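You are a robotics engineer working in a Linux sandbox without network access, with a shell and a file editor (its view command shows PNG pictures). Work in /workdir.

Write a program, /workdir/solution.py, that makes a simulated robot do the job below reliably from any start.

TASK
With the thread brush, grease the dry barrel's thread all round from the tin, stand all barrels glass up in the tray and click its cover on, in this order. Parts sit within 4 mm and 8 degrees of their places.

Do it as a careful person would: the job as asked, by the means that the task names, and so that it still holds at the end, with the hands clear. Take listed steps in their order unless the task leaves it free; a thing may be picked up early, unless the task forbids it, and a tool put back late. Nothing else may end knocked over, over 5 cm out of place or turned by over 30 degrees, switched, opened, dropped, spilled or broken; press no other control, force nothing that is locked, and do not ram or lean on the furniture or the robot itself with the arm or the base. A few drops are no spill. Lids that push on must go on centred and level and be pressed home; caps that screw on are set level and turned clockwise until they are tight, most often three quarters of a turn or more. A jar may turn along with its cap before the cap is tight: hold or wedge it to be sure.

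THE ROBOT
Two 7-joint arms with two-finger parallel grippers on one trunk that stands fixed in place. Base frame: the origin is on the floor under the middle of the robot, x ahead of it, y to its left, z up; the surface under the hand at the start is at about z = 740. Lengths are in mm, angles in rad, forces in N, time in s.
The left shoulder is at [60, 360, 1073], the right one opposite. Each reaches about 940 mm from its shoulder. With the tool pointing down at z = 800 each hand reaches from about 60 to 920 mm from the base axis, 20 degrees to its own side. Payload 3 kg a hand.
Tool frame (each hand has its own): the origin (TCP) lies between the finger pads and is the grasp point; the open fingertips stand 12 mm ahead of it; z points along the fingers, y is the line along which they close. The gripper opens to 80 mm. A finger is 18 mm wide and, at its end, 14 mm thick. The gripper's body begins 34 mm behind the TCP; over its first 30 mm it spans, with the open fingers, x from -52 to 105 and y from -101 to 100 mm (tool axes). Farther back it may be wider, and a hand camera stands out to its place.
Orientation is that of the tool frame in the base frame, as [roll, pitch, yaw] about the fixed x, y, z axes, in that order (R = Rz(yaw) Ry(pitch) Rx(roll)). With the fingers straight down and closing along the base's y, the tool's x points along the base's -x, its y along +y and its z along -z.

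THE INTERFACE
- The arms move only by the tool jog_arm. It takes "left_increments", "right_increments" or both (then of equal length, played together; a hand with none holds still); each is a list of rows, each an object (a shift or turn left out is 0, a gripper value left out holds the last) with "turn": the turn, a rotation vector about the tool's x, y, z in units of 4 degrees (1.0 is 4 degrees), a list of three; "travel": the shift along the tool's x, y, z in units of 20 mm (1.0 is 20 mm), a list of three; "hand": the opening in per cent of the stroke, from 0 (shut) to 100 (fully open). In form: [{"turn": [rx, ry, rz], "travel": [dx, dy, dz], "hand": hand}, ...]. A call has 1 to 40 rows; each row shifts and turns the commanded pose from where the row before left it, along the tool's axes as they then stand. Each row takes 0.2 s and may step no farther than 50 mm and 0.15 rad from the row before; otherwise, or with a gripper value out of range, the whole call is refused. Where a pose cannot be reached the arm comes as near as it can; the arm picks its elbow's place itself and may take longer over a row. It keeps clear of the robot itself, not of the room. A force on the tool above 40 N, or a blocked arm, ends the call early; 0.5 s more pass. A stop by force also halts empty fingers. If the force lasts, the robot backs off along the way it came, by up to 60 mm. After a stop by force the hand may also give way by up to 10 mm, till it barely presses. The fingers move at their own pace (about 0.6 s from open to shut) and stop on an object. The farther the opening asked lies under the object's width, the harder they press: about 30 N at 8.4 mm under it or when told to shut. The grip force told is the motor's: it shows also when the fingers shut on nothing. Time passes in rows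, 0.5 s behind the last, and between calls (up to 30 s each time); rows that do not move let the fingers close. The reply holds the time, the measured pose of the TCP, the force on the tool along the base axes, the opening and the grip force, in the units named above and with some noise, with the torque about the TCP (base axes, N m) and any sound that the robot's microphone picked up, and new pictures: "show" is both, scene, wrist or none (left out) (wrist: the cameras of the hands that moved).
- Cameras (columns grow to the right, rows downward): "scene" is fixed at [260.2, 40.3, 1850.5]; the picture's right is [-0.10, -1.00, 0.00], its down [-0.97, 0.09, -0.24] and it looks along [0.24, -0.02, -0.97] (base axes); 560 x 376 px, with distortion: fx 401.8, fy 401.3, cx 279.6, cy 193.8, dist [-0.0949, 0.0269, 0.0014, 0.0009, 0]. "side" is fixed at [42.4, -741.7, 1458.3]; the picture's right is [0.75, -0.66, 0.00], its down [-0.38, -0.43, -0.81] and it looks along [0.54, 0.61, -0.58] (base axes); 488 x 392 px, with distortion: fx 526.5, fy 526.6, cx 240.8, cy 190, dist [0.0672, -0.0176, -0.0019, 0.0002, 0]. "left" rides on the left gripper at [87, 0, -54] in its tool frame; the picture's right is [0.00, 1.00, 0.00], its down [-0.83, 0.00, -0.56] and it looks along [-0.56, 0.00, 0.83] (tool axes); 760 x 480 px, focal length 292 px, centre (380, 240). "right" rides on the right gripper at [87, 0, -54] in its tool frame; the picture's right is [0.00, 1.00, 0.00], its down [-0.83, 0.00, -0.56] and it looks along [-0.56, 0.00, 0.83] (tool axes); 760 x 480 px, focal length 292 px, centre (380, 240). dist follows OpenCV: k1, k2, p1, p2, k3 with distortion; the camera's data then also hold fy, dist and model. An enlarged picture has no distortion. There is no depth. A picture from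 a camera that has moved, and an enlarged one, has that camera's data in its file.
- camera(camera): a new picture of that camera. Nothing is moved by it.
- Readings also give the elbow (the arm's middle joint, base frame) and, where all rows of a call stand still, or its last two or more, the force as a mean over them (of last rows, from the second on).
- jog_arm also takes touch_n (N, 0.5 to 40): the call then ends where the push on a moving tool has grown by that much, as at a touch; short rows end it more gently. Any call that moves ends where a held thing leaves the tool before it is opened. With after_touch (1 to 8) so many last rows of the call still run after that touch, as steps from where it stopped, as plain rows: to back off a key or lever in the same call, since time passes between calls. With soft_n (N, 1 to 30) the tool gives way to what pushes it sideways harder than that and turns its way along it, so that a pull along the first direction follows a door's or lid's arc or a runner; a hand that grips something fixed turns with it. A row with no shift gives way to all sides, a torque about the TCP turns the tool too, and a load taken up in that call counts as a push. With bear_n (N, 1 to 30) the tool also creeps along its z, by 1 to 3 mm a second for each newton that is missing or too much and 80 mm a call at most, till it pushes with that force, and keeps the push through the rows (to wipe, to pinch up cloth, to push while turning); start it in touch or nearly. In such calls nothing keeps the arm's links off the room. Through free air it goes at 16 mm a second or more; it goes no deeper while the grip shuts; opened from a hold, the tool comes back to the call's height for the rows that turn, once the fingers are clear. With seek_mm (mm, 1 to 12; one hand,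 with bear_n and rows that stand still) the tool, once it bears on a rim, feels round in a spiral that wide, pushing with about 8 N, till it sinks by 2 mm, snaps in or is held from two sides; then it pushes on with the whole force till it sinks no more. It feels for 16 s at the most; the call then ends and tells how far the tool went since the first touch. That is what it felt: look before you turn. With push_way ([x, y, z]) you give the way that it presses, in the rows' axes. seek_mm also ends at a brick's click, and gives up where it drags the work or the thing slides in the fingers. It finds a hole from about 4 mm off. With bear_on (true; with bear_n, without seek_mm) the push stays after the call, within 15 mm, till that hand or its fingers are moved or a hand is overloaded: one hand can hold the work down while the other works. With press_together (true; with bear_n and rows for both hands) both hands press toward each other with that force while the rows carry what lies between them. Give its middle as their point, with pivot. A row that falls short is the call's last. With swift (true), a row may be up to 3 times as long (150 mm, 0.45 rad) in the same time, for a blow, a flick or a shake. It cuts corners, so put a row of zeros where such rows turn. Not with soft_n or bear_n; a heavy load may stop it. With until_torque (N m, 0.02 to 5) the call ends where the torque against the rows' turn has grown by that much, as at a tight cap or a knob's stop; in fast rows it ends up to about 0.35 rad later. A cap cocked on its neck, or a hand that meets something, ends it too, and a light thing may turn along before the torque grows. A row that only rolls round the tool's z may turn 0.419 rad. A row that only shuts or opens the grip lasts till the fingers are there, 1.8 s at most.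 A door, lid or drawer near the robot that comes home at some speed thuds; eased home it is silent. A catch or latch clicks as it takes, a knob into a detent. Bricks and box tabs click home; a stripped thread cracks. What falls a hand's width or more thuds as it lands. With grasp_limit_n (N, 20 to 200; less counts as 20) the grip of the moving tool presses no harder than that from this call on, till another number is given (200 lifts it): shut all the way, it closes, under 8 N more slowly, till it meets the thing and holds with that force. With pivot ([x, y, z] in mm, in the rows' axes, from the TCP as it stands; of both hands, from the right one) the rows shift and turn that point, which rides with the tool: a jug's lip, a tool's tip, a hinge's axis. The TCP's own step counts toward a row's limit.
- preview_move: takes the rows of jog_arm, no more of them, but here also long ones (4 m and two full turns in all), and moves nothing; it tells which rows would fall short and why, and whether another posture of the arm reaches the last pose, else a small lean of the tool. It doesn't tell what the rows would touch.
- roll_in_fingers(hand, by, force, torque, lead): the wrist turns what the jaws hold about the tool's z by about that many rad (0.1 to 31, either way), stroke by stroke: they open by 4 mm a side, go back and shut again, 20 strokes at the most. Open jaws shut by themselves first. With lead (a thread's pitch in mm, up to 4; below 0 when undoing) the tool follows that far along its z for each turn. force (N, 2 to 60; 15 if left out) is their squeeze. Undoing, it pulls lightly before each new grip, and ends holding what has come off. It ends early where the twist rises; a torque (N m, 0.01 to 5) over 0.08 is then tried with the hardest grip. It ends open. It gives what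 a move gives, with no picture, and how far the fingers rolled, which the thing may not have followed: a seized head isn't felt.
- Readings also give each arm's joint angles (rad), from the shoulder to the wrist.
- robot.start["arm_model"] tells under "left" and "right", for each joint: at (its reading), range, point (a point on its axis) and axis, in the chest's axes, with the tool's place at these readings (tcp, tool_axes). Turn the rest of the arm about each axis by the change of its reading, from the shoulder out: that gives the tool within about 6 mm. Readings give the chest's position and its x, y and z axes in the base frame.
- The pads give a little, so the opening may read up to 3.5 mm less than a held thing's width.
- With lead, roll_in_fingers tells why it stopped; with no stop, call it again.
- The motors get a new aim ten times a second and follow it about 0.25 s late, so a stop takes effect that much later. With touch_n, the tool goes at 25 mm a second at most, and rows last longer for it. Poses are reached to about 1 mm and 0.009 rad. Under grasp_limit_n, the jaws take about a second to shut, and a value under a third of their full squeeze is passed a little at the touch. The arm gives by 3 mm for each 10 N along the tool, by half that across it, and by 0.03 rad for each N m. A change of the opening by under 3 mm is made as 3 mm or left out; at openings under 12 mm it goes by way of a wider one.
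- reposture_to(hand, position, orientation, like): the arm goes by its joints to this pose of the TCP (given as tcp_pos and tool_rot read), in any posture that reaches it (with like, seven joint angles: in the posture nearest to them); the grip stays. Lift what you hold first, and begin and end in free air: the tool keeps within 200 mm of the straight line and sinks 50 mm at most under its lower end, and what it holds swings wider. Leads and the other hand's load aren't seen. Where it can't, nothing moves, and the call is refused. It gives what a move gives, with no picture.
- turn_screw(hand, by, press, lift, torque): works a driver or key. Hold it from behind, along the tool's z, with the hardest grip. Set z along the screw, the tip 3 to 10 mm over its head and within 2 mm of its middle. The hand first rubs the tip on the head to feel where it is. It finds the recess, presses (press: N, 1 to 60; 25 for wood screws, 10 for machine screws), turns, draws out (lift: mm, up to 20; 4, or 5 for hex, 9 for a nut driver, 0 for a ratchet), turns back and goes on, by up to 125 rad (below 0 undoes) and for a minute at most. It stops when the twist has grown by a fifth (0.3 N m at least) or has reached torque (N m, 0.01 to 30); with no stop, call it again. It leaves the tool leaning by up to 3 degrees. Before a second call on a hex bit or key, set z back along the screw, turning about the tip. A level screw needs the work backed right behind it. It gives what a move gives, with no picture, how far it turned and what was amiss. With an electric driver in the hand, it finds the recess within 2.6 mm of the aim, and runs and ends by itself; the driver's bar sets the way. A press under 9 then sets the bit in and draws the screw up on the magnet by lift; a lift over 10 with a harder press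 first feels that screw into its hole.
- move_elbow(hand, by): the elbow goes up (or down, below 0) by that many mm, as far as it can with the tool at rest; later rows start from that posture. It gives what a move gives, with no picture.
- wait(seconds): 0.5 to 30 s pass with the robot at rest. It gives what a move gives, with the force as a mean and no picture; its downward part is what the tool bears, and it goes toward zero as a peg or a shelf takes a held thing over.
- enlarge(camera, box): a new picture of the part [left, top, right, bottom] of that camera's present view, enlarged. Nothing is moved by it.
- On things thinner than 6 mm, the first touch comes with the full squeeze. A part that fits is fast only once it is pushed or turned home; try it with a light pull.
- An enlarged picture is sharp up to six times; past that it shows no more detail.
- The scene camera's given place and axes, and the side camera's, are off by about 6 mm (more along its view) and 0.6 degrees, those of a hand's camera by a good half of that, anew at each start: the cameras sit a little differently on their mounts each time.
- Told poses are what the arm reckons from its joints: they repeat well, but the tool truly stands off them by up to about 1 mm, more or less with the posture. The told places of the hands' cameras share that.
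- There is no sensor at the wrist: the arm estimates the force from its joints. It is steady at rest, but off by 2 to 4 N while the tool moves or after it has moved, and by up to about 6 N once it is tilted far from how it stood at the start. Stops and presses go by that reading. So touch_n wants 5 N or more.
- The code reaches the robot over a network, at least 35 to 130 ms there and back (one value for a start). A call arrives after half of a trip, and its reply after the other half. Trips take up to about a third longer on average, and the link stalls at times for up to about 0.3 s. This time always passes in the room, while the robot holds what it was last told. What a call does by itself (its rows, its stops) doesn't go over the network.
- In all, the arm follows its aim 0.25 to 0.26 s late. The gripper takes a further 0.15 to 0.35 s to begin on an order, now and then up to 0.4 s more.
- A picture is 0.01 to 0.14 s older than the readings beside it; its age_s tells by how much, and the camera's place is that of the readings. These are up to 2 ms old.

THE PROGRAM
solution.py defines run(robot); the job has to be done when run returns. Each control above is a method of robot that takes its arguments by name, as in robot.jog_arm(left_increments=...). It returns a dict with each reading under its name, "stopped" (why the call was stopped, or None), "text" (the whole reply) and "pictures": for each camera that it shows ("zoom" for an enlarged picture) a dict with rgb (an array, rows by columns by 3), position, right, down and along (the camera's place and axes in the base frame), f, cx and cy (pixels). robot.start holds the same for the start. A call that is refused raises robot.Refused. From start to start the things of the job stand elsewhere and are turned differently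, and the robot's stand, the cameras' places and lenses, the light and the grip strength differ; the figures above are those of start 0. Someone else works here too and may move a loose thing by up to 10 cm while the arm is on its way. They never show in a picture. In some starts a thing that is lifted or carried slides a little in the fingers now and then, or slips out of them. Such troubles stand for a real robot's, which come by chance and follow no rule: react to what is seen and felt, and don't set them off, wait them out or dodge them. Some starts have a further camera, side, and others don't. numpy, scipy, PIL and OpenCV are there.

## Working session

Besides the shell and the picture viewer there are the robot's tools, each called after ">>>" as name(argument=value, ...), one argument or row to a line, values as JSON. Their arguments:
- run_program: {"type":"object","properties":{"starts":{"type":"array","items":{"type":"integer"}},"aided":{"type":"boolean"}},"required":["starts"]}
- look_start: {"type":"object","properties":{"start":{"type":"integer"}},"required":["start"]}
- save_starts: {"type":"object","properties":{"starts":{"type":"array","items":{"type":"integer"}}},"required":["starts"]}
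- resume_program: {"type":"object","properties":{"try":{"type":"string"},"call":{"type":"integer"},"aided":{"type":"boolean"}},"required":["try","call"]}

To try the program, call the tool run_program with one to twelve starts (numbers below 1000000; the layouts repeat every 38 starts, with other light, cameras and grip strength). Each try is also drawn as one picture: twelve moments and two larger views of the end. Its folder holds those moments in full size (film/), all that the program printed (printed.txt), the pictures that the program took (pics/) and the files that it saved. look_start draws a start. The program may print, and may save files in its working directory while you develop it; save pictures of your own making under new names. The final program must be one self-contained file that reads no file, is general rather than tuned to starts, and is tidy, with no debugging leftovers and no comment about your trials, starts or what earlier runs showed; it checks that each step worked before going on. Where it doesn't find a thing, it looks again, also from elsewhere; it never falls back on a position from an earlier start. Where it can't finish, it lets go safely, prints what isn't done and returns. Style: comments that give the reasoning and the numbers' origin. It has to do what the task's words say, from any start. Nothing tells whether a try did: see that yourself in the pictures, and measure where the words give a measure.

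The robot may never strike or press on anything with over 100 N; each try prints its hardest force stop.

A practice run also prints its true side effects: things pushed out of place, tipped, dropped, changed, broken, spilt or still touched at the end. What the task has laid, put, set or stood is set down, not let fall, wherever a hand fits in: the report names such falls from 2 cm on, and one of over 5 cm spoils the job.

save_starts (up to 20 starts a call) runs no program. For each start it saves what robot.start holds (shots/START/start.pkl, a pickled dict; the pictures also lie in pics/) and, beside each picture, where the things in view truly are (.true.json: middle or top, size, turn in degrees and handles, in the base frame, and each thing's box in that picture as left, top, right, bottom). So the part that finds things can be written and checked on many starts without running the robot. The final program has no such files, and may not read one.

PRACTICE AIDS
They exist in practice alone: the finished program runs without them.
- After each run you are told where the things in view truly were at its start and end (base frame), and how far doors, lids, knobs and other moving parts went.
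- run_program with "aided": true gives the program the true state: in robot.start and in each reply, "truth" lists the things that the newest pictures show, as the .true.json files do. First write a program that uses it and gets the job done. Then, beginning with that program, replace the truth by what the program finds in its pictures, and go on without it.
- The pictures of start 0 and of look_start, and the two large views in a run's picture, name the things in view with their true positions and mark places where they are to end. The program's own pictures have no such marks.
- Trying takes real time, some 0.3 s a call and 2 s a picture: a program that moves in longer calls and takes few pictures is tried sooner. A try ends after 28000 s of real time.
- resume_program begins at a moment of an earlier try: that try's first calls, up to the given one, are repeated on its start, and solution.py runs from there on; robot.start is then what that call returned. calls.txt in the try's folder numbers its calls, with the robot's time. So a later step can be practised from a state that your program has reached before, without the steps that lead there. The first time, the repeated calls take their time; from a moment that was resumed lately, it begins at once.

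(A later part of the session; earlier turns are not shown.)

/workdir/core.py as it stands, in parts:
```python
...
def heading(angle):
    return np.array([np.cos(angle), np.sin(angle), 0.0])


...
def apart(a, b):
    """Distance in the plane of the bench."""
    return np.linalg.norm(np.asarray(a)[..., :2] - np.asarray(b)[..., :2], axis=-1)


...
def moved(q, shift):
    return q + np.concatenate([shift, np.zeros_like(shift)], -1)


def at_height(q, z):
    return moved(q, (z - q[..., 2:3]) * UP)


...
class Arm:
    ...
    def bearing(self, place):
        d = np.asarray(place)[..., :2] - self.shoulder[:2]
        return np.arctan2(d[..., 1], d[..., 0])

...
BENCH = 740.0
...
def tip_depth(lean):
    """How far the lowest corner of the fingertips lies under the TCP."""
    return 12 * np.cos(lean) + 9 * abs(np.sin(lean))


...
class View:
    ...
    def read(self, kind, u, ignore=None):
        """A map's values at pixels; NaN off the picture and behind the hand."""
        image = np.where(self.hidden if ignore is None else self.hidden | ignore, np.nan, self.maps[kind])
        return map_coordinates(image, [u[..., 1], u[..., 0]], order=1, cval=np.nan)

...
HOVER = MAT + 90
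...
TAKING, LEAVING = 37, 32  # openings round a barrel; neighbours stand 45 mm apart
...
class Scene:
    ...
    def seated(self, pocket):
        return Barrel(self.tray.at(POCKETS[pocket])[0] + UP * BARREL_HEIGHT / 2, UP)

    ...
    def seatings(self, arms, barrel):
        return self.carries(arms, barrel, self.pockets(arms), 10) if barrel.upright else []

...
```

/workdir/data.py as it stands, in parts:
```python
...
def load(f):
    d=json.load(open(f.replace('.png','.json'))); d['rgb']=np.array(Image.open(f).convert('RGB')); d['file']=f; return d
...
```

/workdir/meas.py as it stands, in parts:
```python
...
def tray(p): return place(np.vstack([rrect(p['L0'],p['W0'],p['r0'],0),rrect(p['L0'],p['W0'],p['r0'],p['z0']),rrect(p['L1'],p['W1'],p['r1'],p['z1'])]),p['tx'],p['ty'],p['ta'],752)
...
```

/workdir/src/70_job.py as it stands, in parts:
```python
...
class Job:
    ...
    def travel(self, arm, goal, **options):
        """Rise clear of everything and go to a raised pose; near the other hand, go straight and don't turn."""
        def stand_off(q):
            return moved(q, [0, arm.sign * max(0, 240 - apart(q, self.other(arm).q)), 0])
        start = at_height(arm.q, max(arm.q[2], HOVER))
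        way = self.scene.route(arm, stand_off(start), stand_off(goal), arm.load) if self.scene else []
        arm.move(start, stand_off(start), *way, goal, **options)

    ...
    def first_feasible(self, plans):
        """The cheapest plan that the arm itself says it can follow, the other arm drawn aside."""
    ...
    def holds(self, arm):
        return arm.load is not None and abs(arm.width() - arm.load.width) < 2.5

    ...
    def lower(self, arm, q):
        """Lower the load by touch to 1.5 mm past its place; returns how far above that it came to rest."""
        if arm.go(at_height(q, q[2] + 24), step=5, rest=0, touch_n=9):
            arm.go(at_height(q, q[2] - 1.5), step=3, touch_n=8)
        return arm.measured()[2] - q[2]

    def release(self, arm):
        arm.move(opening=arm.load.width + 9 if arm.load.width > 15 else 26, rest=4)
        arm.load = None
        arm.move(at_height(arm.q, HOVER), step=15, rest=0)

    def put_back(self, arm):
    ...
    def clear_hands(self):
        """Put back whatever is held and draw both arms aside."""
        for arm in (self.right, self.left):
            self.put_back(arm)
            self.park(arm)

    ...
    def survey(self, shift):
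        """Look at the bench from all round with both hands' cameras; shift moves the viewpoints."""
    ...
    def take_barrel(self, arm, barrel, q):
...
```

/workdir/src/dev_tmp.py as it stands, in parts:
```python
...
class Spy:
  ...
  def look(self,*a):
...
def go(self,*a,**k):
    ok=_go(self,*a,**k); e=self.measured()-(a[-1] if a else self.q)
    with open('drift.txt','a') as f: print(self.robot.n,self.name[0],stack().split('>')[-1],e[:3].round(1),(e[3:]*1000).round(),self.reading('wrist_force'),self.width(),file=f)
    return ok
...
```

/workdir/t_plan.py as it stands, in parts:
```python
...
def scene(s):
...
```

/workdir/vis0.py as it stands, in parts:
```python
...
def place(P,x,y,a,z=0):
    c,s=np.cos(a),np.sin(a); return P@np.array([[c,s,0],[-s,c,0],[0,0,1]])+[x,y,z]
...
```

```bash
cd /workdir && cat src/70_job.py
```

```text
# --------------------------------------------------------------------------
# The job
# --------------------------------------------------------------------------
# The brush is held 140 mm from its tip, the hand leaning 22 degrees: the wrist can then both
# point it steeply into the tin and hold it nearly level.
BRUSH_GRIP, BRUSH_LEAN = -35.0, np.radians(22)
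ROLL = (0.6, -3.0)
THREAD_ROWS = (9.5, 16.5)
COVER_HOVER = HOVER + 15
PATIENCE = 9


class Job:
    def __init__(self, robot):
        self.robot = robot
        self.left, self.right = self.arms = [Arm(robot, 'left'), Arm(robot, 'right')]
        self.scene = None
        self.greased = self.cover_is_on = self.closed = False
        self.work_place = self.foot = self.brush_line = self.brush_home = None
        self.rows_to_brush, self.coats = list(THREAD_ROWS), 0

    # ---- moving ----------------------------------------------------------
    def other(self, arm):
        return self.left if arm is self.right else self.right

    def travel(self, arm, goal, **options):
        """Rise clear of everything and go to a raised pose; near the other hand, go straight and don't turn."""
        def stand_off(q):
            return moved(q, [0, arm.sign * max(0, 240 - apart(q, self.other(arm).q)), 0])
        start = at_height(arm.q, max(arm.q[2], HOVER))
        way = self.scene.route(arm, stand_off(start), stand_off(goal), arm.load) if self.scene else []
        arm.move(start, stand_off(start), *way, goal, **options)

    def park(self, arm):
        if np.linalg.norm((arm.q - arm.park_pose)[:3]) > 20:
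            self.travel(arm, at_height(arm.park_pose, max(HOVER + 60, arm.q[2])), rest=0)
            arm.move(arm.park_pose)

    def first_feasible(self, plans):
        """The cheapest plan that the arm itself says it can follow, the other arm drawn aside."""
        for plan in sorted(plans, key=lambda plan: plan.cost)[:25]:
            self.park(self.other(plan.arm))
            way = [at_height(plan.arm.q, max(plan.arm.q[2], HOVER))]
            for q in [plan.put] if plan.arm.load else [plan.take, plan.put]:
                way += self.scene.route(plan.arm, way[-1], at_height(q, HOVER)) + [q, at_height(q, HOVER)]
            if plan.arm.can_follow(*way):
                return plan
        raise Trouble('no way to reach it')

    def holds(self, arm):
        return arm.load is not None and abs(arm.width() - arm.load.width) < 2.5

    def check_hold(self, arm):
        if not self.holds(arm):
            raise Trouble(f'the {arm.name} hand has lost its hold')

    def take(self, arm, thing, q, width, hover=HOVER):
        """Go down round the thing, shut the fingers and lift it; width is what they should then read."""
        if not arm.go(q, step=5, touch_n=10):
            raise Trouble('the fingers met something on the way down')
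        arm.load = Load(thing, to_tool(q, thing.points()), q, width)
        arm.move(opening=0, rest=5)
        self.check_hold(arm)
        arm.move(at_height(q, hover), step=15)
        self.check_hold(arm)

    def lower(self, arm, q):
        """Lower the load by touch to 1.5 mm past its place; returns how far above that it came to rest."""
        if arm.go(at_height(q, q[2] + 24), step=5, rest=0, touch_n=9):
            arm.go(at_height(q, q[2] - 1.5), step=3, touch_n=8)
        return arm.measured()[2] - q[2]

    def release(self, arm):
        arm.move(opening=arm.load.width + 9 if arm.load.width > 15 else 26, rest=4)
        arm.load = None
        arm.move(at_height(arm.q, HOVER), step=15, rest=0)

    def put_back(self, arm):
        if self.holds(arm):
            self.travel(arm, at_height(arm.load.back_to, HOVER + 15))
            self.lower(arm, arm.load.back_to)
            if arm.load.thing is self.scene.brush:
                self.scene.brush = self.brush_home
        if arm.load:
            self.release(arm)

    def clear_hands(self):
        """Put back whatever is held and draw both arms aside."""
        for arm in (self.right, self.left):
            self.put_back(arm)
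            self.park(arm)

    # ---- looking ---------------------------------------------------------
    def survey(self, shift):
        """Look at the bench from all round with both hands' cameras; shift moves the viewpoints."""
        self.left.move(pose((400 + 2 * shift, 3 * shift, 1060)), opening=80)
        views = [self.left.look()]
        mat = find_mat(views)
        if mat is None:
            raise Trouble('the mat is not to be seen')
        x, y = mat.place[:2] + [25 - abs(shift), 10 + shift]
        for arm in self.arms:
            s = arm.sign
            stops = [pose((x - 70, y + 100 * s, 990)), pose((x - 40, y + 200 * s, 990), -1.57 * s),
                     pose((x, y + 110 * s, 990), -3.1 * s)]
            for q in stops + [pose((x - 70, y - 380, 990))] * (arm is self.right):
                arm.go(q, opening=80)
                views.append(arm.look())
            arm.move(arm.park_pose)
        old, self.scene = self.scene, Scene(views, self.arms, self.brush_home, self.scene)
        self.brush_home = self.scene.brush_home
        barrels = self.scene.barrels
        if len(barrels) + self.scene.filled.sum() != len(POCKETS):
            raise Trouble(f'{len(barrels) + self.scene.filled.sum()} barrels are to be seen')
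        if not self.greased:
            if self.scene.filled.any():
                raise Trouble('the dry barrel has fallen into the tray')
            # A partly greased barrel may look finished, so those known as finished are ruled out first.
            known = [b.place for b in old.barrels if not b.dry] if old and any(b.dry for b in old.barrels) else []
            unknown = [b for b in barrels if all(apart(b.place, place) > 8 for place in known)]
            min(unknown or barrels, key=lambda b: greasiness(views, b.place, b.axis)).dry = True

    def check_tray(self, arm, trust):
        if not self.scene.tray.is_in_place(self.scene.hide_seated([arm.look()]), trust):
            raise Trouble('the tray has been moved')

    # ---- barrels ---------------------------------------------------------
    def take_barrel(self, arm, barrel, q):
        self.travel(arm, at_height(q, HOVER), opening=TAKING)
        seen = Barrel(barrel.place, barrel.axis)
        if not seen.refine([arm.look()]) or apart(seen.place, barrel.place) > 6:
            raise Trouble('a barrel is not where it was')
        # One view is good to 1.1 mm and the survey to 0.8 mm; a barrel set down since is less certain.
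        shift = (0.7 if barrel.staged else 0.35) * (seen.place - barrel.place)
        q = moved(q, shift)
        q[3] += np.cross(barrel.axis, seen.axis)[2]
        barrel.place, barrel.axis = barrel.place + shift, seen.axis
        arm.move(at_height(q, HOVER), rest=0)
        self.take(arm, barrel, q, 23)

    def deliver(self, plan):
        """Set the held barrel down as planned: in a pocket, or on the mat to be taken anew."""
        scene, arm, barrel, q = self.scene, plan.arm, plan.arm.load.thing, plan.put
        pocket = next((k for k in range(len(POCKETS)) if apart(scene.seated(k).place, plan.result.place) < 5), None)
        self.travel(arm, at_height(q, HOVER))
        self.check_hold(arm)
        if pocket is not None:
            self.check_tray(arm, 0.4)
            q = moved(q, scene.seated(pocket).place - plan.result.place)
            arm.move(at_height(q, HOVER), rest=0)
        # A pocket has 1.5 mm of play. Its rim stops the foot 18 mm short or the thread 13 mm short, so it
        # may take two searches to get in. A barrel that has slid in the fingers touches down early too.
        height, before = self.lower(arm, q), np.inf
        while pocket is not None and 7 < height < min(before - 2, 30):
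            arm.seek(9, 4)
            height, before = arm.q[2] - q[2], height
            print('   lower*', height.round(1))
        if height > 11:
            raise Trouble('a barrel did not go down into its place')
        self.check_hold(arm)
        self.release(arm)
        if pocket is None:
            barrel.place, barrel.axis, barrel.staged = plan.result.place, plan.result.axis, True
        else:
            scene.filled[pocket] = True
            scene.barrels.remove(barrel)

    def with_stagings(self, barrel, plans):
        """The plans, and if none is easy, also those that first move the barrel to a handier place."""
        if min([NO_WAY] + [plan.cost for plan in plans]) > 3.5 and not (barrel.staged and barrel.upright):
            return plans + self.scene.stagings(self.arms, barrel)
        return plans

    def seat_next(self):
        barrel = min(self.scene.barrels, key=lambda b: (not b.staged, not b.upright, b.place[0]))
        plan = self.first_feasible(self.with_stagings(barrel, self.scene.seatings(self.arms, barrel)))
        self.take_barrel(plan.arm, barrel, plan.take)
        self.deliver(plan)

    # ---- greasing --------------------------------------------------------
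    def take_dry_barrel(self):
        """The left hand must hold it straight from above, to roll it about its own axis."""
        barrel = next(b for b in self.scene.barrels if b.dry)
        for _ in range(4):
            grips = self.scene.grips(self.left, barrel, [0.0]) if barrel.upright else []
            plans = [Plan(cost, self.left, take, pose(self.work_place), None) for cost, take in grips]
            plan = self.first_feasible(self.with_stagings(barrel, plans))
            self.take_barrel(plan.arm, barrel, plan.take)
            if plan.result is None:
                return
            self.deliver(plan)
        raise Trouble('the dry barrel is out of reach')

    def take_brush(self):
        arm, expected = self.right, self.scene.brush
        yaw = wrap(expected.yaw - 0.8) + 0.8
        self.travel(arm, pose(at_height(pose(expected.place), HOVER + 15), yaw - np.pi / 2), opening=28)
        brush = find_brush([arm.look()], [expected.place[2]])
        if brush is None or apart(brush.place, expected.place) > 8:
            raise Trouble('the brush is not where it was')
        self.scene.brush = brush
        if apart(brush.place, self.brush_home.place) < 8:
            self.brush_home = brush
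        q = pose(brush.at([BRUSH_GRIP, 0, 0])[0], yaw + wrap(brush.yaw - yaw), BRUSH_LEAN)
        q[2] = max(q[2], ground_under(self.scene.mat, q[:3]) + tip_depth(BRUSH_LEAN) + 1.5)
        self.travel(arm, at_height(q, HOVER + 15))
        self.take(arm, brush, q, 7.5, HOVER + 15)
        self.note_brush_line(to_tool(q, brush.at([[BRUSH_GRIP, 0, 0], [BRUSH_HALF, 0, 0]])))

    def note_brush_line(self, line):
        """Note how the brush lies in the hand, and with it the pose that lays it level on its rest."""
        self.brush_line, home = line, self.brush_home
        q = self.brush_pose(home.at([BRUSH_HALF, 0, 0])[0], 0, wrap(home.yaw - 0.8) + 0.8)
        self.right.load = self.right.load._replace(back_to=q)

    def brush_pose(self, tip, elevation, yaw=np.pi / 2):
        """The right hand's pose that puts the brush's tip there, pointing up by the elevation."""
        grip, end = self.brush_line
        way = unit(end - grip)
        return pose_for(tip, end, yaw, elevation + np.arctan2(way[2], -way[0]))

    def roll_to(self, yaw, turn=0.4):
        self.left.move(pose(self.work_place, yaw), turn=turn)
        self.check_hold(self.left)

    def nearer_first(self, rolls):
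        return sorted(rolls, key=lambda roll: abs(roll - self.left.q[3]))

    def measure_brush(self):
        """Show the brush to the left camera from both sides, for it pivots in the fingers under 3 N."""
        arm = self.right
        self.travel(arm, self.brush_pose(self.foot + [0, -40, 10], 0.05))
        self.check_hold(arm)
        views = []
        for roll in self.nearer_first(ROLL):
            self.roll_to(roll)
            views.append(self.left.look())
        line = find_brush_line(views, *to_room(arm.q, self.brush_line))
        if line is None:
            raise Trouble('the brush is not to be seen in the hand')
        self.note_brush_line(to_tool(arm.q, line))
        tuft = line[1] - np.arange(3, 12)[:, None] * unit(line[1] - line[0])
        return mean([mean(view.sample('cream', tuft)) for view in views])

    def dip(self, deeper):
        arm, tin = self.right, self.scene.tin
        self.travel(arm, pose(tin.place + [-60, 10, 135], np.pi / 2))
        if not tin.refine([arm.look()]):
            raise Trouble('the tin is not where it was')
        above = self.brush_pose(tin.place + 60 * UP, -0.78)
        arm.move(above, moved(above, -35 * UP), rest=0)
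        arm.go(moved(above, (GREASE_LEVEL - 1.5 - deeper - 60) * UP), step=3, rest=2, touch_n=10)
        arm.move(above, rest=0)

    def load_brush(self):
        """Dip till the tuft is cream: its blue is 0.6 of its green when dry, and 0.8 with grease on."""
        for deeper in (0, 1.5, 3):
            self.dip(deeper)
            cream = self.measure_brush()
            print('   cream', cream)
            if cream > 0.68:
                return
        raise Trouble('the brush takes up no grease')

    def stroke(self, side, height):
        """Lay the tuft's side against the thread and roll the barrel past it by more than half a turn."""
        def beside(gap, past):
            return self.brush_pose(self.foot + [side * gap, past, height], 0.14)

        def force_at(gap):
            self.right.move(beside(gap, 5), step=8, rest=3)
            return -side * self.right.reply['left_wrist_force'][0]
        self.right.move(beside(24, -30), beside(24, 5), rest=0)
        for roll in self.nearer_first(ROLL)[::-1]:
            # The tuft touches at 17 mm from the axis and gives by 0.6 N/mm. It needs about 3 N to stay
            # in touch all the way round, which the left arm reads well while it rests.
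            free, gap = force_at(24), 13.0
            while (push := force_at(gap) - free) < 2.6 and gap > 9.5:
                gap -= min((3.2 - push) / 0.6, 2)
            print('   contact', side, round(gap, 1), round(push, 1))
            if push < 1.5:
                raise Trouble('the brush does not touch the thread')
            self.roll_to(roll, turn=0.11)
        self.right.move(beside(24, 5), beside(24, -30), rest=0)
        self.check_hold(self.right)

    def coat_is_whole(self):
        """Turn the barrel before the right camera, which keeps clear of the left hand's sweep."""
        self.travel(self.right, pose(self.foot + [0, -150, 15], np.pi / 2, 0.52), opening=80)
        views = []
        for roll in np.linspace(*self.nearer_first((1.2, -3.7)), 5):
            self.roll_to(roll)
            views.append(self.right.look_closely(self.foot + 14 * UP, 70))
        # An even coat reads 0.85 or more, a thin patch under 0.8 and a bare one under 0.3. Light alone
        # may pull the reading down, so less is asked of each further coat.
        self.coats += 1
        print('   coat', thinnest_coat(views, self.foot))
        return thinnest_coat(views, self.foot) > max(0.88 - 0.08 * self.coats, 0.6)

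    def grease(self):
        scene = self.scene
        self.work_place = scene.work_place()
        self.take_dry_barrel()
        self.travel(self.left, pose(self.work_place, ROLL[0]))
        self.foot = self.work_place - (TIPS_OVER_FOOT + 12) * UP
        if self.rows_to_brush:
            self.take_brush()
            print('   cream', self.measure_brush())
        while self.rows_to_brush:
            self.load_brush()
            for side in (-1, 1):
                self.stroke(side, self.rows_to_brush[0])
            self.rows_to_brush.pop(0)
        self.put_back(self.right)
        if not self.coat_is_whole():
            self.rows_to_brush = list(THREAD_ROWS)
            raise Trouble('the thread is not greased all round')
        self.greased = True
        self.park(self.right)
        barrel = self.left.load.thing
        plans = scene.deliveries(self.left, barrel, self.left.load.back_to, scene.pockets(self.arms) + scene.stands(barrel))
        self.deliver(self.first_feasible(plans))

    def tidy_brush(self):
        """Lay the brush back on its rest if it has fallen or been moved."""
        if np.linalg.norm(self.scene.brush.place - self.brush_home.place) > 15:
            self.park(self.left)
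            self.take_brush()
            self.put_back(self.right)

    # ---- the cover -------------------------------------------------------
    def look_round(self, arm, thing):
        views = []
        for q in self.scene.viewpoints(arm, thing):
            self.travel(arm, q, opening=80)
            views.append(arm.look())
        return views

    def take_cover(self):
        """Measure tray and cover with the hand that is to join them, take the cover, and return the plan."""
        scene = self.scene
        arm = self.first_feasible(plan for arm in self.arms for plan in scene.cover_plans(arm)).arm
        views = self.look_round(arm, scene.tray)
        if glass_in_pockets(views, scene.tray).min() < 0.4:
            raise Trouble('a pocket shows no glass')
        if not scene.tray.refine(scene.hide_seated(views)):
            raise Trouble('the tray is not where it was')
        if not scene.cover.refine(self.look_round(arm, scene.cover)):
            raise Trouble('the cover is not where it was')
        plan = self.first_feasible(scene.cover_plans(arm))
        self.travel(arm, at_height(plan.take, HOVER), opening=TAKING)
        if not scene.cover.is_in_place([arm.look()]):
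            raise Trouble('the cover has been moved')
        self.take(arm, scene.cover, plan.take, 21.5, COVER_HOVER)
        return plan

    def close_tray(self):
        plan = self.take_cover()
        arm, put = plan.arm, plan.put
        self.travel(arm, at_height(put, COVER_HOVER))
        self.check_hold(arm)
        self.check_tray(arm, 0)

        # Within 2.5 mm of its place the cover drops over the tray and rests 1.3 mm short of home.
        # Farther off it lands on the tray's top, where pressing would wedge it: feel for the place first.
        arm.move(moved(put, 16 * UP), step=5, touch_n=9, rest=0)
        dropped = arm.go(moved(put, -2 * UP), step=2, touch_n=8)
        print('   touch', dropped, (arm.measured() - put)[:3].round(1))
        if not dropped and arm.q[2] > put[2] + 1.7:
            arm.seek(25, 6)
            print('   seek', arm.clicked(), (arm.measured() - put)[:3].round(1))
            self.check_hold(arm)
            if arm.q[2] > put[2] + 3.5 and not arm.clicked():
                raise Trouble('the cover does not go over the tray')
        self.closed = arm.clicked()
        for force in (24, 37):
            if not self.closed:
                arm.go(at_height(arm.q, put[2] - 22), step=1.5, touch_n=force)
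                self.closed = arm.clicked()
                print('   pressed', self.closed, (arm.measured() - put)[:3].round(1), arm.reading('wrist_force'))
        # Clicked or not, it is not lifted again now, for the tray could come with it.
        self.cover_is_on = True
        arm.go(at_height(arm.q, put[2]), step=3)
        self.release(arm)

    # ---- the whole -------------------------------------------------------
    def work(self):
        if not self.greased:
            self.grease()
        self.tidy_brush()
        for _ in range(3 * len(POCKETS)):
            if self.scene.barrels:
                self.seat_next()
        self.close_tray()

    def seated_count(self):
        return self.scene.filled.sum() if self.scene else 0

    def progress(self):
        return self.greased + self.seated_count() - len(self.rows_to_brush)

    def undone(self):
        steps = [(self.greased, 'greasing the dry barrel'),
                 (self.seated_count() == len(POCKETS), 'standing all barrels in the tray'),
                 (self.closed, 'clicking the cover on')]
        return [step for done, step in steps if not done]


def run(robot):
    job = Job(robot)
    # Whatever goes wrong, the answer is the same: empty the hands, look at everything anew, go on.
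    stuck, best = 0, job.progress()
    while stuck < PATIENCE and not job.cover_is_on:
        try:
            job.clear_hands()
            job.survey((0, 20, -20)[stuck % 3])
            job.work()
        except (Trouble, robot.Refused) as trouble:
            print('Starting over from a fresh look:', trouble)
        stuck, best = (0, job.progress()) if job.progress() > best else (stuck + 1, best)
    try:
        job.clear_hands()
    except (Trouble, robot.Refused) as trouble:
        print('The hands may not be clear:', trouble)
    print('Not done: ' + ', '.join(job.undone()) if job.undone() else 'The job is done.')
```

```bash
cd /workdir && cat src/dev_log.py rep.py; cat lay.txt | head -50
```

```text
import json,sys,traceback
_run=run
class Spy:
    def __init__(s,robot): s.r=robot; s.start=robot.start; s.Refused=robot.Refused; s.n=0; s.log=[]; s.T=list(robot.start.get('truth',[])); s.t=0
    def __getattr__(s,k):
        f=getattr(s.r,k)
        def g(**a):
            r=f(**a); s.n+=1; s.t=r.get('t',s.t)
            if k=='jog_arm':
                note=[l for l in r['text'].split('\n') if 'heard' in l or 'out of reach' in l]
                if note or r['stopped']: print('  #',s.n,stack(),r['stopped'],note)
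            s.last=r
            return r
        return g
def stack(): return '>'.join(f.name for f in traceback.extract_stack() if f.name in Job.__dict__ and f.name!='work')
def looker(_look):
  def look(self,*a):
    v=_look(self,*a); s=self.robot; job=s.job
    s.log.append(dict(tag=stack(),n=s.n,hand=self.name,truth=s.last.get('truth',[]),pos=v.told_place.tolist(),q=v.q.tolist(),w=self.width(),mount=self.mount_error.tolist(),
        qs={a.name:a.measured().tolist() for a in job.arms},loads={a.name:a.load and a.load.points.tolist() for a in job.arms},filled=job.scene and job.scene.filled.tolist()))
    json.dump(dict(log=s.log,things=[]),open('log.json','w'))
    if self.load:
        mid=to_room(v.q,self.load.points).mean(0) ; T=s.last.get('truth',[])
        T=[t for t in T if ('barrel' if isinstance(self.load.thing,Barrel) else 'brush' if self.load.width<10 else 'cover') in t['name']]
        if T:
            t=min(T,key=lambda t:np.linalg.norm(mid-t['centre'])); exp=mid+(UP*-4.33*0 if 0 else 0)
            if isinstance(self.load.thing,Barrel): P=to_room(v.q,self.load.points); exp=(P[:24].mean(0)+P[48:].mean(0))/2
            print('   held',s.n,t['name'][:9],((t['centre']-exp)@axes(v.q)).round(1),'tilt',t['tilt'])
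    return v
  return look
Arm.look=looker(Arm.look); Arm.look_closely=looker(Arm.look_closely)
_init=Job.__init__
def init(self,robot): _init(self,robot); robot.job=self
Job.__init__=init
_ff=Job.first_feasible
def ff(self,plans):
    plans=sorted(plans,key=lambda p:p.cost); p=_ff(self,plans); print('plan',self.robot.n,'t',round(self.robot.t),stack().split('>')[0],[i for i,x in enumerate(plans) if x is p][0],p.arm.name,round(p.cost,1),p.take[:5].round(1).tolist(),p.put[:5].round(1).tolist()); return p
Job.first_feasible=ff
_lower=Job.lower
def lower(self,arm,q): h=_lower(self,arm,q); print('   lower',round(h,1),arm.reading('wrist_force')); return h
Job.lower=lower
_go=Arm.go
def go(self,*a,**k):
    ok=_go(self,*a,**k); e=self.measured()-(a[-1] if a else self.q)
    with open('drift.txt','a') as f: print(self.robot.n,self.name[0],stack().split('>')[-1],e[:3].round(1),(e[3:]*1000).round(),self.reading('wrist_force'),self.width(),file=f)
    return ok
Arm.go=go
def run(robot):
    import contextlib
    with open('out.txt','w',buffering=1) as f, contextlib.redirect_stdout(f): _run(Spy(robot))
import sys,glob,re,os,json
import numpy as np
for d in sorted(glob.glob(f'runs/{sys.argv[1]}_*'),key=lambda d:int(d.split('start')[1])):
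    if not os.path.exists(d+'/out.txt'): print(d,'no out'); continue
    L=open(d+'/out.txt').read().split('\n'); g=lambda k:[l.split(k)[1].strip() for l in L if l.strip().startswith(k)]
    print('==',d[5:],'cream',[round(float(x),2) for x in g('cream')],'coat',[round(float(x),2) for x in g('coat')],'tuft',min([float(x.split()[-1]) for x in g('tuft')] or [0]),'low',' '.join(x.split()[0].replace("*","*"+x.split()[-1]) for x in g("lower")))
    print('   ',[l.strip() for l in L if l.startswith(('   touch','   seek','   pressed'))],'inplace',min([float(x.split()[1]) for x in g('inplace')] or [0]),max([float(x.split()[2]) for x in g('inplace')] or [0]))
    for l in L:
        if l.startswith('   held'):
            v=np.array(re.search(r'\[(.*)\]',l)[1].split(),float)
            if np.abs(v).max()>(3 if 'cover' not in l else 9): print(l[:90])
        elif l.startswith('  #'):
            if 'close_tray stopped' in l and 'as much' in l: pass
            elif 'as much as was asked' not in l or 'heard' in l or 'lower' not in l: print(re.sub(r'; the commanded pose[^\[]*| \(the readings[^)]*\)|the force on the tool ','',l)[:210])
        elif l.startswith('plan'):
            w=l.split()
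            if w[5]!='0' or float(w[7])>5: print(l[:130])
        elif l and not l.startswith('   '): print(l[:200])
--- 0 [585.2, 364.8, 1083.8] [616.7, -133.5, 1071.3] [0.1, 0.1, 1072.9] ['scene', 'right', 'left', 'side'] [ 260.2   40.3 1850.5]
    dry barrel [692, -39, 770] [24, 24, 36] -128.0 0 [752.0, 788.0] 
    grease tin [517, -193, 762] [61, 61, 20] -81.0 0 [752.0, 772.0] 
    lot hole plate [575, 165, 754] [103, 205, 4] -94.0 0 [752.0, 756.0] 
    small blister tray [590, -45, 763] [188, 98, 22] -90.0 0 [752.0, 774.0] 
    small clear cover [575, -422, 762] [195, 105, 45] 80.0 0 [740.0, 785.0] 
    thread brush [420, -95, 774] [210, 9, 8] 90.0 0 [769.0, 779.0] 
    tray leaflet [860, 80, 873] [420, 193, 265] -96.0 0 [740.0, 1005.0] 
    fb 7 [(427, 76), (493, 280), (499, 26), (677, 278), (476, -104), (708, 184), (586, 253)] {((24.0, 24.0, 36.0), 0, (752.0, 788.0))}
--- 1 [478.9, 78.6, 1005.0] [461.2, -287.6, 994.7] [-0.0, 0.0, 1073.1] ['scene', 'right', 'left', 'side'] [ 424.7 -241.9 1830.2]
    dry barrel [508, -169, 770] [24, 24, 36] 128.0 0 [752.0, 788.0] 
    grease tin [654, -207, 762] [61, 61, 20] -96.0 0 [752.0, 772.0] 
    lot hole plate [725, 65, 754] [103, 205, 4] -94.0 0 [752.0, 756.0] 
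    small blister tray [793, -234, 763] [188, 98, 22] -89.0 0 [752.0, 774.0] 
    small clear cover [734, -535, 762] [195, 105, 45] 94.0 0 [740.0, 785.0] 
    thread brush [570, -195, 774] [210, 9, 8] 90.0 0 [769.0, 779.0] 
    fb 7 [(667, -81), (577, -9), (770, 167), (787, -88), (561, 47), (816, 125), (736, -60)] {((24.0, 24.0, 36.0), 0, (752.0, 788.0))}
--- 2 [463.1, 305.6, 1010.1] [560.9, -180.2, 995.7] [-0.1, 0.0, 1073.0] ['scene', 'right', 'left', 'side'] [ 335.5   -8.6 1851.2]
    dry barrel [738, 274, 770] [24, 24, 36] 45.0 0 [752.0, 788.0] 
    grease tin [640, -167, 762] [61, 61, 20] -106.0 0 [752.0, 772.0] 
    lot hole plate [675, 165, 754] [103, 205, 4] -94.0 0 [752.0, 756.0] 
    small blister tray [680, -12, 763] [188, 98, 22] 90.0 0 [752.0, 774.0] 
    small clear cover [589, -409, 762] [195, 105, 45] 107.0 0 [740.0, 785.0] 
    thread brush [520, -95, 774] [210, 9, 8] 90.0 0 [769.0, 779.0] 
    fb 7 [(526, 41), (599, 70), (552, 234), (658, 253), (588, 20), (777, 45), (770, -182)] {((24.0, 24.0, 36.0), 0, (752.0, 788.0))}
--- 3 [591.6, 206.7, 1034.0] [537.3, -362.4, 1051.9] [-0.1, 0.1, 1073.0] ['scene', 'right', 'left', 'side'] [ 165.2 -328.  2109.8]
    dry barrel [483, 95, 770] [24, 24, 36] -93.0 0 [752.0, 788.0] 
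    grease tin [554, -241, 762] [61, 61, 20] -104.0 0 [752.0, 772.0] 
    lot hole plate [625, 65, 754] [103, 205, 4] -94.0 0 [752.0, 756.0] 
    small blister tray [672, -175, 763] [188, 98, 22] -84.0 0 [752.0, 774.0] 
    small clear cover [577, -460, 762] [195, 105, 45] -161.0 0 [740.0, 785.0] 
    thread brush [470, -195, 774] [210, 9, 8] 90.0 0 [769.0, 779.0] 
    tray leaflet [905, -14, 873] [420, 193, 265] -87.0 0 [740.0, 1005.0] 
    fb 7 [(554, -52), (480, -52), (519, -150), (660, -20), (428, -131), (569, -105), (702, 168)] {((24.0, 24.0, 36.0), 0, (752.0, 788.0))}
--- 4 [514.8, 110.4, 1016.8] [421.2, -362.4, 998.3] [-0.2, 0.0, 1072.9] ['scene', 'right', 'left', 'side'] [ 403.4 -361.6 1749.7]
    dry barrel [447, -48, 770] [24, 24, 36] 58.0 0 [752.0, 788.0] 
    grease tin [590, -347, 762] [61, 61, 20] -93.0 0 [752.0, 772.0] 
    lot hole plate [625, 15, 754] [103, 205, 4] -94.0 0 [752.0, 756.0] 
    small blister tray [631, -184, 763] [188, 98, 22] 65.0 0 [752.0, 774.0] 
    small clear cover [509, -467, 762] [195, 105, 45] -8.0 0 [740.0, 785.0] 
    thread brush [470, -245, 774] [210, 9, 8] 90.0 0 [769.0, 779.0] 
    fb 7 [(442, 9), (504, -95), (718, 78), (758, -233), (589, 184), (509, -22), (663, 117)] {((24.0, 24.0, 36.0), 0, (752.0, 788.0)), ((24.0, 24.0, 36.0), 90, (735.0, 769.0))}
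--- 5 [501.7, 327.1, 1096.8] [481.3, -63.0, 1045.2] [-0.0, -0.2, 1073.0] ['scene', 'right', 'left', 'side'] [ 423.9   44.6 1843. ]
    dry barrel [586, 93, 770] [24, 24, 36] -168.0 0 [752.0, 788.0] 
    grease tin [664, -85, 762] [61, 61, 20] -111.0 0 [752.0, 772.0] 
    lot hole plate [725, 215, 754] [103, 205, 4] -94.0 0 [752.0, 756.0] 
    small blister tray [735, 59, 763] [188, 98, 22] 30.0 0 [752.0, 774.0] 
    small clear cover [855, -300, 762] [195, 105, 45] -7.0 0 [740.0, 785.0] 
    thread brush [570, -45, 774] [210, 9, 8] 90.0 0 [769.0, 779.0] 
    fb 7 [(816, 310), (547, 281), (545, 192), (891, 194), (582, 142), (710, 304), (800, -118)] {((24.0, 24.0, 36.0), 0, (752.0, 788.0)), ((24.0, 24.0, 36.0), 90, (736.0, 769.0))}
```

View /workdir/start0/pics/000_scene.png

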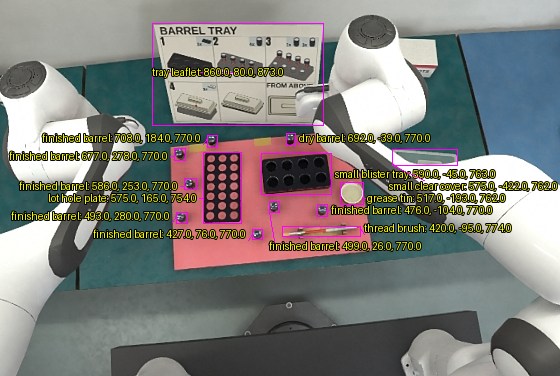

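```bash
cd /workdir && ls runs | tail -20; cat runs/031_start90/out.txt | head -60; ls runs/031_start90; cat runs/031_start90/printed.txt | head
```

```text
026_start43
027_start43
028_start43
029_start43
030_start52
031_start105
031_start111
031_start42
031_start76
031_start82
031_start85
031_start90
031_start91
031_start92
031_start93
031_start96
031_start98
032_start92
033_start38
033_start93
plan 23 t 47 grease 0 left 3.5 [781.9, 3.8, 787.0, -0.9, 0.0] [542.0, 186.0, 860.0, 0.0, 0.0]
   held 39 dry barre [-1.5 -0.2 -0.2] tilt 0
   held 41 dry barre [-1.  -0.4 -0.1] tilt 1
   tuft [ 0.8  0.1 -1.6  2. ] 0.71
   cream 0.6259761386447482
   held 43 thread br [-0.4 -0.2  1.3] tilt 23
   held 49 dry barre [-1.  -0.3 -0.4] tilt 1
   held 51 dry barre [-1.9  0.2 -0. ] tilt 1
   tuft [-0.4 -0.2  5.   0.7] 0.69
   cream 0.8084206051296658
   held 63 thread br [-1.1  0.2  0.3] tilt 21
   held 69 dry barre [-1.7 -0.4 -0.1] tilt 1
   held 71 dry barre [-1.5 -0.3 -0.5] tilt 1
   tuft [-0.2 -1.4  1.7 -0.8] 0.7
   cream 0.8162779543134902
  # 84 grease>put_back>lower>lower stopped in row 9 (right hand): the force on the tool changed by as much as was asked; the commanded pose now lies on the row's line, as far along as the tool got []
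   lower 2.3 [1.  1.1 1.8]
   coat 0.5594983291625977
Starting over from a fresh look: the thread is not greased all round
  # 102 clear_hands>put_back>lower>lower None ['left hand out of reach, approached as far as the arm can: row 4 (row 4: the arm is stretched; short by 4.0 mm and 0.0 rad)']
   lower 15.8 [0.9 0.7 1. ]
plan 125 t 290 grease 0 left 3.0 [780.8, 4.4, 787.0, -0.9, 0.0] [544.0, 186.0, 860.0, 0.0, 0.0]
   held 141 dry barre [-2.2  0.2  0. ] tilt 0
   held 143 dry barre [-1.9 -0.7  0.1] tilt 0
   tuft [ 0.3 -0.5  0.6  2.4] 0.7
   cream 0.7767389085557725
   held 145 thread br [-0.8 -0.4  0.1] tilt 22
   held 151 dry barre [-2.  -0.6 -0.2] tilt 0
   held 153 dry barre [-1.8 -0.3 -0.2] tilt 0
   tuft [ 0.2 -0.9  2.7  0.2] 0.71
   cream 0.8163554933336046
   held 165 thread br [-0.7  0.2 -0.1] tilt 21
Starting over from a fresh look: the tin is not where it was
  # 168 clear_hands>put_back>lower>lower stopped in row 9 (right hand): the force on the tool changed by as much as was asked; the commanded pose now lies on the row's line, as far along as the tool got []
   lower 2.8 [-0.2  0.7  0.9]
   lower 0.3 [-0.3  1.5  4.9]
plan 198 t 473 grease 0 left 3.0 [780.8, 4.5, 787.0, -0.9, 0.0] [542.0, 186.0, 860.0, 0.0, 0.0]
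Starting over from a fresh look: a barrel is not where it was
plan 221 t 534 grease 0 left 0.1 [736.3, 69.2, 787.0, -0.9, 0.0] [544.0, 186.0, 860.0, 0.0, 0.0]
   held 237 dry barre [0.  0.7 0.3] tilt 0
   held 239 dry barre [ 0.2  0.6 -0.3] tilt 1
   tuft [4.7 0.5 0.9 3.2] 0.66
   cream 0.7868686781989204
   held 241 thread br [-5.4  0.4  1.9] tilt 23
   held 247 dry barre [ 0.1  0.6 -0.3] tilt 1
   held 249 dry barre [ 0.4  0.  -0.7] tilt 0
   tuft [ 0.5 -2.   5.4  0.2] 0.63
   cream 0.8034461074405246
  # 262 grease>put_back>lower>lower stopped in row 9 (right hand): the force on the tool changed by as much as was asked; the commanded pose now lies on the row's line, as far along as the tool got []
   lower 3.3 [1.3 1.7 1.2]
   coat 0.7420772552490235
plan 278 t 667 grease 0 left 3.1 [736.8, 69.2, 787.0, -0.9, 0.0] [650.0, 50.0, 787.0, -1.0, 0.0]
   lower -0.2 [-1.   2.5  3.2]
plan 286 t 687 seat_next 0 right 0.6 [649.7, 49.4, 788.4, 1.1, 0.2] [806.4, -99.7, 792.4, 0.9, 0.2]
   held 294 dry barre [-1.2  0.2  0.7] tilt 0
   inplace thing 1.0 0.8
   lower 0.1 [ 0.9 -1.   2.8]
plan 299 t 710 seat_next 0 right 0.5 [554.7, 111.9, 787.0, 1.3, 0.0] [792.7, -141.9, 791.0, 0.8, 0.0]
   held 307 finished  [-0.8 -0.2 -0.3] tilt 1
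   inplace thing 1.0 0.7
calls.txt
drift.txt
film
film.png
log.json
out.txt
pics
printed.txt
solution.py
```

```bash
cd /workdir && grep -l "left the tool\|lost its hold" runs/*/out.txt runs/*/printed.txt 2>/dev/null; grep -h -B1 -A1 "left the tool\|lost its hold" runs/03*/out.txt | cut -c1-220; grep -h "Starting over" runs/031*/out.txt | sort | uniq -c
```

```text
runs/022_start42/out.txt
runs/023_start42/out.txt
runs/031_start111/out.txt
runs/031_start42/out.txt
runs/031_start98/out.txt
runs/033_start93/out.txt
plan 135 t 305 seat_next 0 right 0.6 [515.1, 57.1, 787.0, 1.3, 0.0] [793.6, -97.9, 791.0, 1.0, 0.0]
  # 142 seat_next>deliver>travel stopped in row 5 (right hand): the held thing left the tool; the commanded pose is now the measured one []
Starting over from a fresh look: the right arm did not get there (stopped in row 5 (right hand): the held thing left the tool; the commanded pose is now the measured one)
plan 165 t 361 seat_next 0 right 0.6 [538.8, 46.1, 787.0, 1.2, 0.0] [793.5, -98.2, 791.0, 1.0, 0.0]
--
plan 227 t 497 seat_next 0 right 0.7 [664.8, 162.5, 788.4, 1.1, 0.2] [789.9, -188.3, 792.4, 1.0, 0.2]
  # 233 seat_next>take_barrel>take stopped in row 4 (right hand): the held thing left the tool; the commanded pose is now the measured one []
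Starting over from a fresh look: the right arm did not get there (stopped in row 4 (right hand): the held thing left the tool; the commanded pose is now the measured one)
plan 256 t 551 seat_next 0 right 0.7 [664.7, 163.9, 788.4, 1.0, 0.2] [790.1, -188.3, 792.4, 1.0, 0.2]
--
   held 69 dry barre [0.  0.4 0. ] tilt 0
  # 70 grease>load_brush>measure_brush>roll_to stopped in row 11 (left hand): the held thing left the tool; the commanded pose is now the measured one []
Starting over from a fresh look: the left arm did not get there (stopped in row 11 (left hand): the held thing left the tool; the commanded pose is now the measured one)
  # 73 clear_hands>put_back>lower>lower stopped in row 10 (right hand): the force on the tool changed by as much as was asked; the commanded pose now lies on the row's line, as far along as the tool got []
--
plan 246 t 513 seat_next 0 left 4.5 [589.6, 196.2, 757.5, -1.5, 0.6] [545.1, -62.5, 782.3, -2.7, -1.0]
  # 253 seat_next>deliver>travel stopped in row 22 (left hand): the held thing left the tool; the commanded pose is now the measured one []
Starting over from a fresh look: the left arm did not get there (stopped in row 22 (left hand): the held thing left the tool; the commanded pose is now the measured one)
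plan 276 t 575 seat_next 0 left 4.7 [525.4, -63.6, 769.3, -2.3, -0.8] [577.7, 104.8, 782.8, -1.1, 0.8]
--
   cream 0.5823100672827827
  # 56 grease>load_brush>dip>travel stopped in row 8 (left hand): the held thing left the tool; the commanded pose is now the measured one []
Starting over from a fresh look: the right arm did not get there (stopped in row 8 (left hand): the held thing left the tool; the commanded pose is now the measured one)
   lower -0.0 [-2.5  0.   3.4]
--
   lower 2.3 [-0.8 -1.3  0. ]
  # 158 grease>coat_is_whole>roll_to stopped in row 5 (left hand): the held thing left the tool; the commanded pose is now the measured one []
Starting over from a fresh look: the left arm did not get there (stopped in row 5 (left hand): the held thing left the tool; the commanded pose is now the measured one)
plan 183 t 432 grease 0 left 0.5 [487.3, 149.3, 787.0, -1.0, 0.0] [484.0, 98.0, 860.0, 0.0, 0.0]
--
   lower 1.8 [-0.5 -2.1  0.9]
  # 104 grease>coat_is_whole>roll_to stopped in row 4 (left hand): the held thing left the tool; the commanded pose is now the measured one []
Starting over from a fresh look: the left arm did not get there (stopped in row 4 (left hand): the held thing left the tool; the commanded pose is now the measured one)
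plan 129 t 282 grease 0 left 0.1 [541.3, 63.7, 787.0, -1.4, 0.0] [582.0, 92.0, 860.0, 0.0, 0.0]
     15 Starting over from a fresh look: a barrel did not go down into its place
      8 Starting over from a fresh look: a barrel is not where it was
     11 Starting over from a fresh look: the cover has been moved
      1 Starting over from a fresh look: the left arm did not get there (stopped in row 11 (left hand): the held thing left the tool; the commanded pose is now the measured one)
      1 Starting over from a fresh look: the left arm did not get there (stopped in row 22 (left hand): the held thing left the tool; the commanded pose is now the measured one)
      1 Starting over from a fresh look: the left arm did not get there (stopped in row 5 (left hand): the held thing left the tool; the commanded pose is now the measured one)
      1 Starting over from a fresh look: the right arm did not get there (stopped in row 4 (right hand): the held thing left the tool; the commanded pose is now the measured one)
      1 Starting over from a fresh look: the right arm did not get there (stopped in row 5 (right hand): the held thing left the tool; the commanded pose is now the measured one)
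      1 Starting over from a fresh look: the right arm did not get there (stopped in row 8 (left hand): the held thing left the tool; the commanded pose is now the measured one)
      1 Starting over from a fresh look: the thread is not greased all round
      1 Starting over from a fresh look: the tin is not where it was
```

View /workdir/runs/031_start98/film.png

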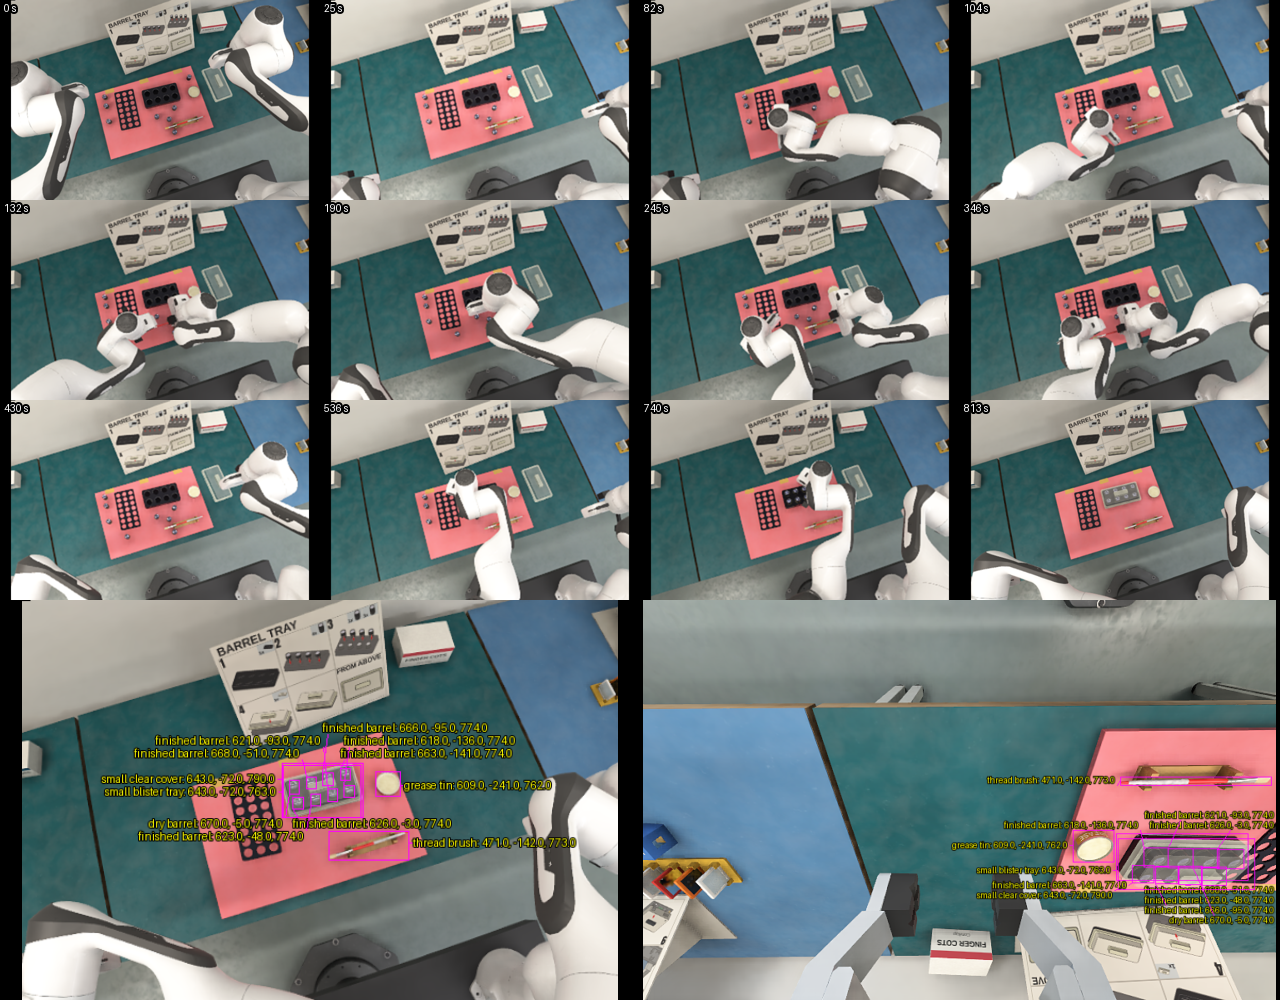

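```bash
cd /workdir && python3 - <<'E'
p='src/70_job.py'; s=open(p).read()
old=s[s.index("    def put_back(self, arm):"):s.index("    def clear_hands(self):")]
new='''    def put_back(self, arm):
        if self.holds(arm):
            q = arm.load.back_to
            self.travel(arm, at_height(q, HOVER + 15))
            # At the limit of its reach the arm may fall short on the way down; a little nearer it doesn't.
            for nearer in (0, 6, 12):
                if self.lower(arm, moved(q, -nearer * heading(arm.bearing(q)))) < 3 or arm.reply['stopped']:
                    break
            if arm.load.thing is self.scene.brush:
                self.scene.brush = self.brush_home
        if arm.load:
            self.release(arm)

'''
s=s.replace(old,new)
s=s.replace('''    # ---- looking ---''','''    def let_go(self):
        """The last resort: set down by touch what is still held, right where it is, and rise."""
        for arm in self.arms:
            if arm.load:
                arm.go(at_height(arm.q, BENCH + tip_depth(arm.q[4])), step=5, touch_n=8)
                arm.go(opening=TAKING, rest=4)
            arm.go(at_height(arm.q, max(arm.q[2], HOVER + 60)), step=15)

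    # ---- looking ---''')
s=s.replace('''        print('The hands may not be clear:', trouble)
''','''        print('Letting go on the spot:', trouble)
        job.let_go()
''')
open(p,'w').write(s)
E
cat > src/dev_drop.py <<'E'

def _work(self):
    self.greased=True; sc=self.scene; s=self.robot
    rng=np.random.default_rng(int(sc.tray.place[0]*10))
    offs=[0,0,1.5,3,6,10,16,24]; rng.shuffle(offs)
    n=0
    for barrel in sorted(sc.barrels,key=lambda b:b.place[0]):
        plans=sc.seatings(self.arms,barrel)
        if not plans or n>=5: continue
        try:
            plan=self.first_feasible(plans); arm=plan.arm
            self.take_barrel(arm,barrel,plan.take)
        except Trouble as t:
            print('skip',t); self.clear_hands(); continue
        off=offs[n]; n+=1
        q=moved(plan.put,off*heading(rng.uniform(0,6.28)))
        self.travel(arm,at_height(q,HOVER))
        arm.go(opening=28,rest=8); arm.load=None
        arm.go(at_height(q,HOVER+60))
        arm.look(); T=[t for t in s.last.get('truth',[]) if 'barrel' in t['name']]
        pocket=next(k for k in range(8) if apart(sc.seated(k).place,plan.result.place)<5)
        old=getattr(self,'oldT',[])
        T=[t for t in T if all(np.linalg.norm(np.array(t['centre'])-o)>2 for o in old)]
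        if T:
            t=min(T,key=lambda t:apart(t['centre'],plan.result.place)); self.oldT=old+[np.array(t['centre'])]
            print('drop off',off,'->',(np.array(t['centre'])-plan.result.place).round(1),'tilt',t['tilt'])
        sc.filled[pocket]=True; sc.barrels.remove(barrel)
    self.clear_hands()
    try: self.survey(0)
    except Trouble as t: print('survey',t)
    print('filled',self.scene.filled.astype(int),len(self.scene.barrels))
    self.cover_is_on=True
Job.work=_work
E
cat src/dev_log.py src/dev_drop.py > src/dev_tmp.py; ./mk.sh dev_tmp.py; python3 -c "
import json;print(json.load(open('runs/031_start98/log.json'))['log'][0]['truth'][0])"
```

```text
{'name': 'thread brush', 'centre': [470.0, -145.0, 774.0], 'size': [210.0, 9.0, 8.0], 'yaw': 90.0, 'tilt': 0, 'foot_top_z': [769.0, 779.0]}
```

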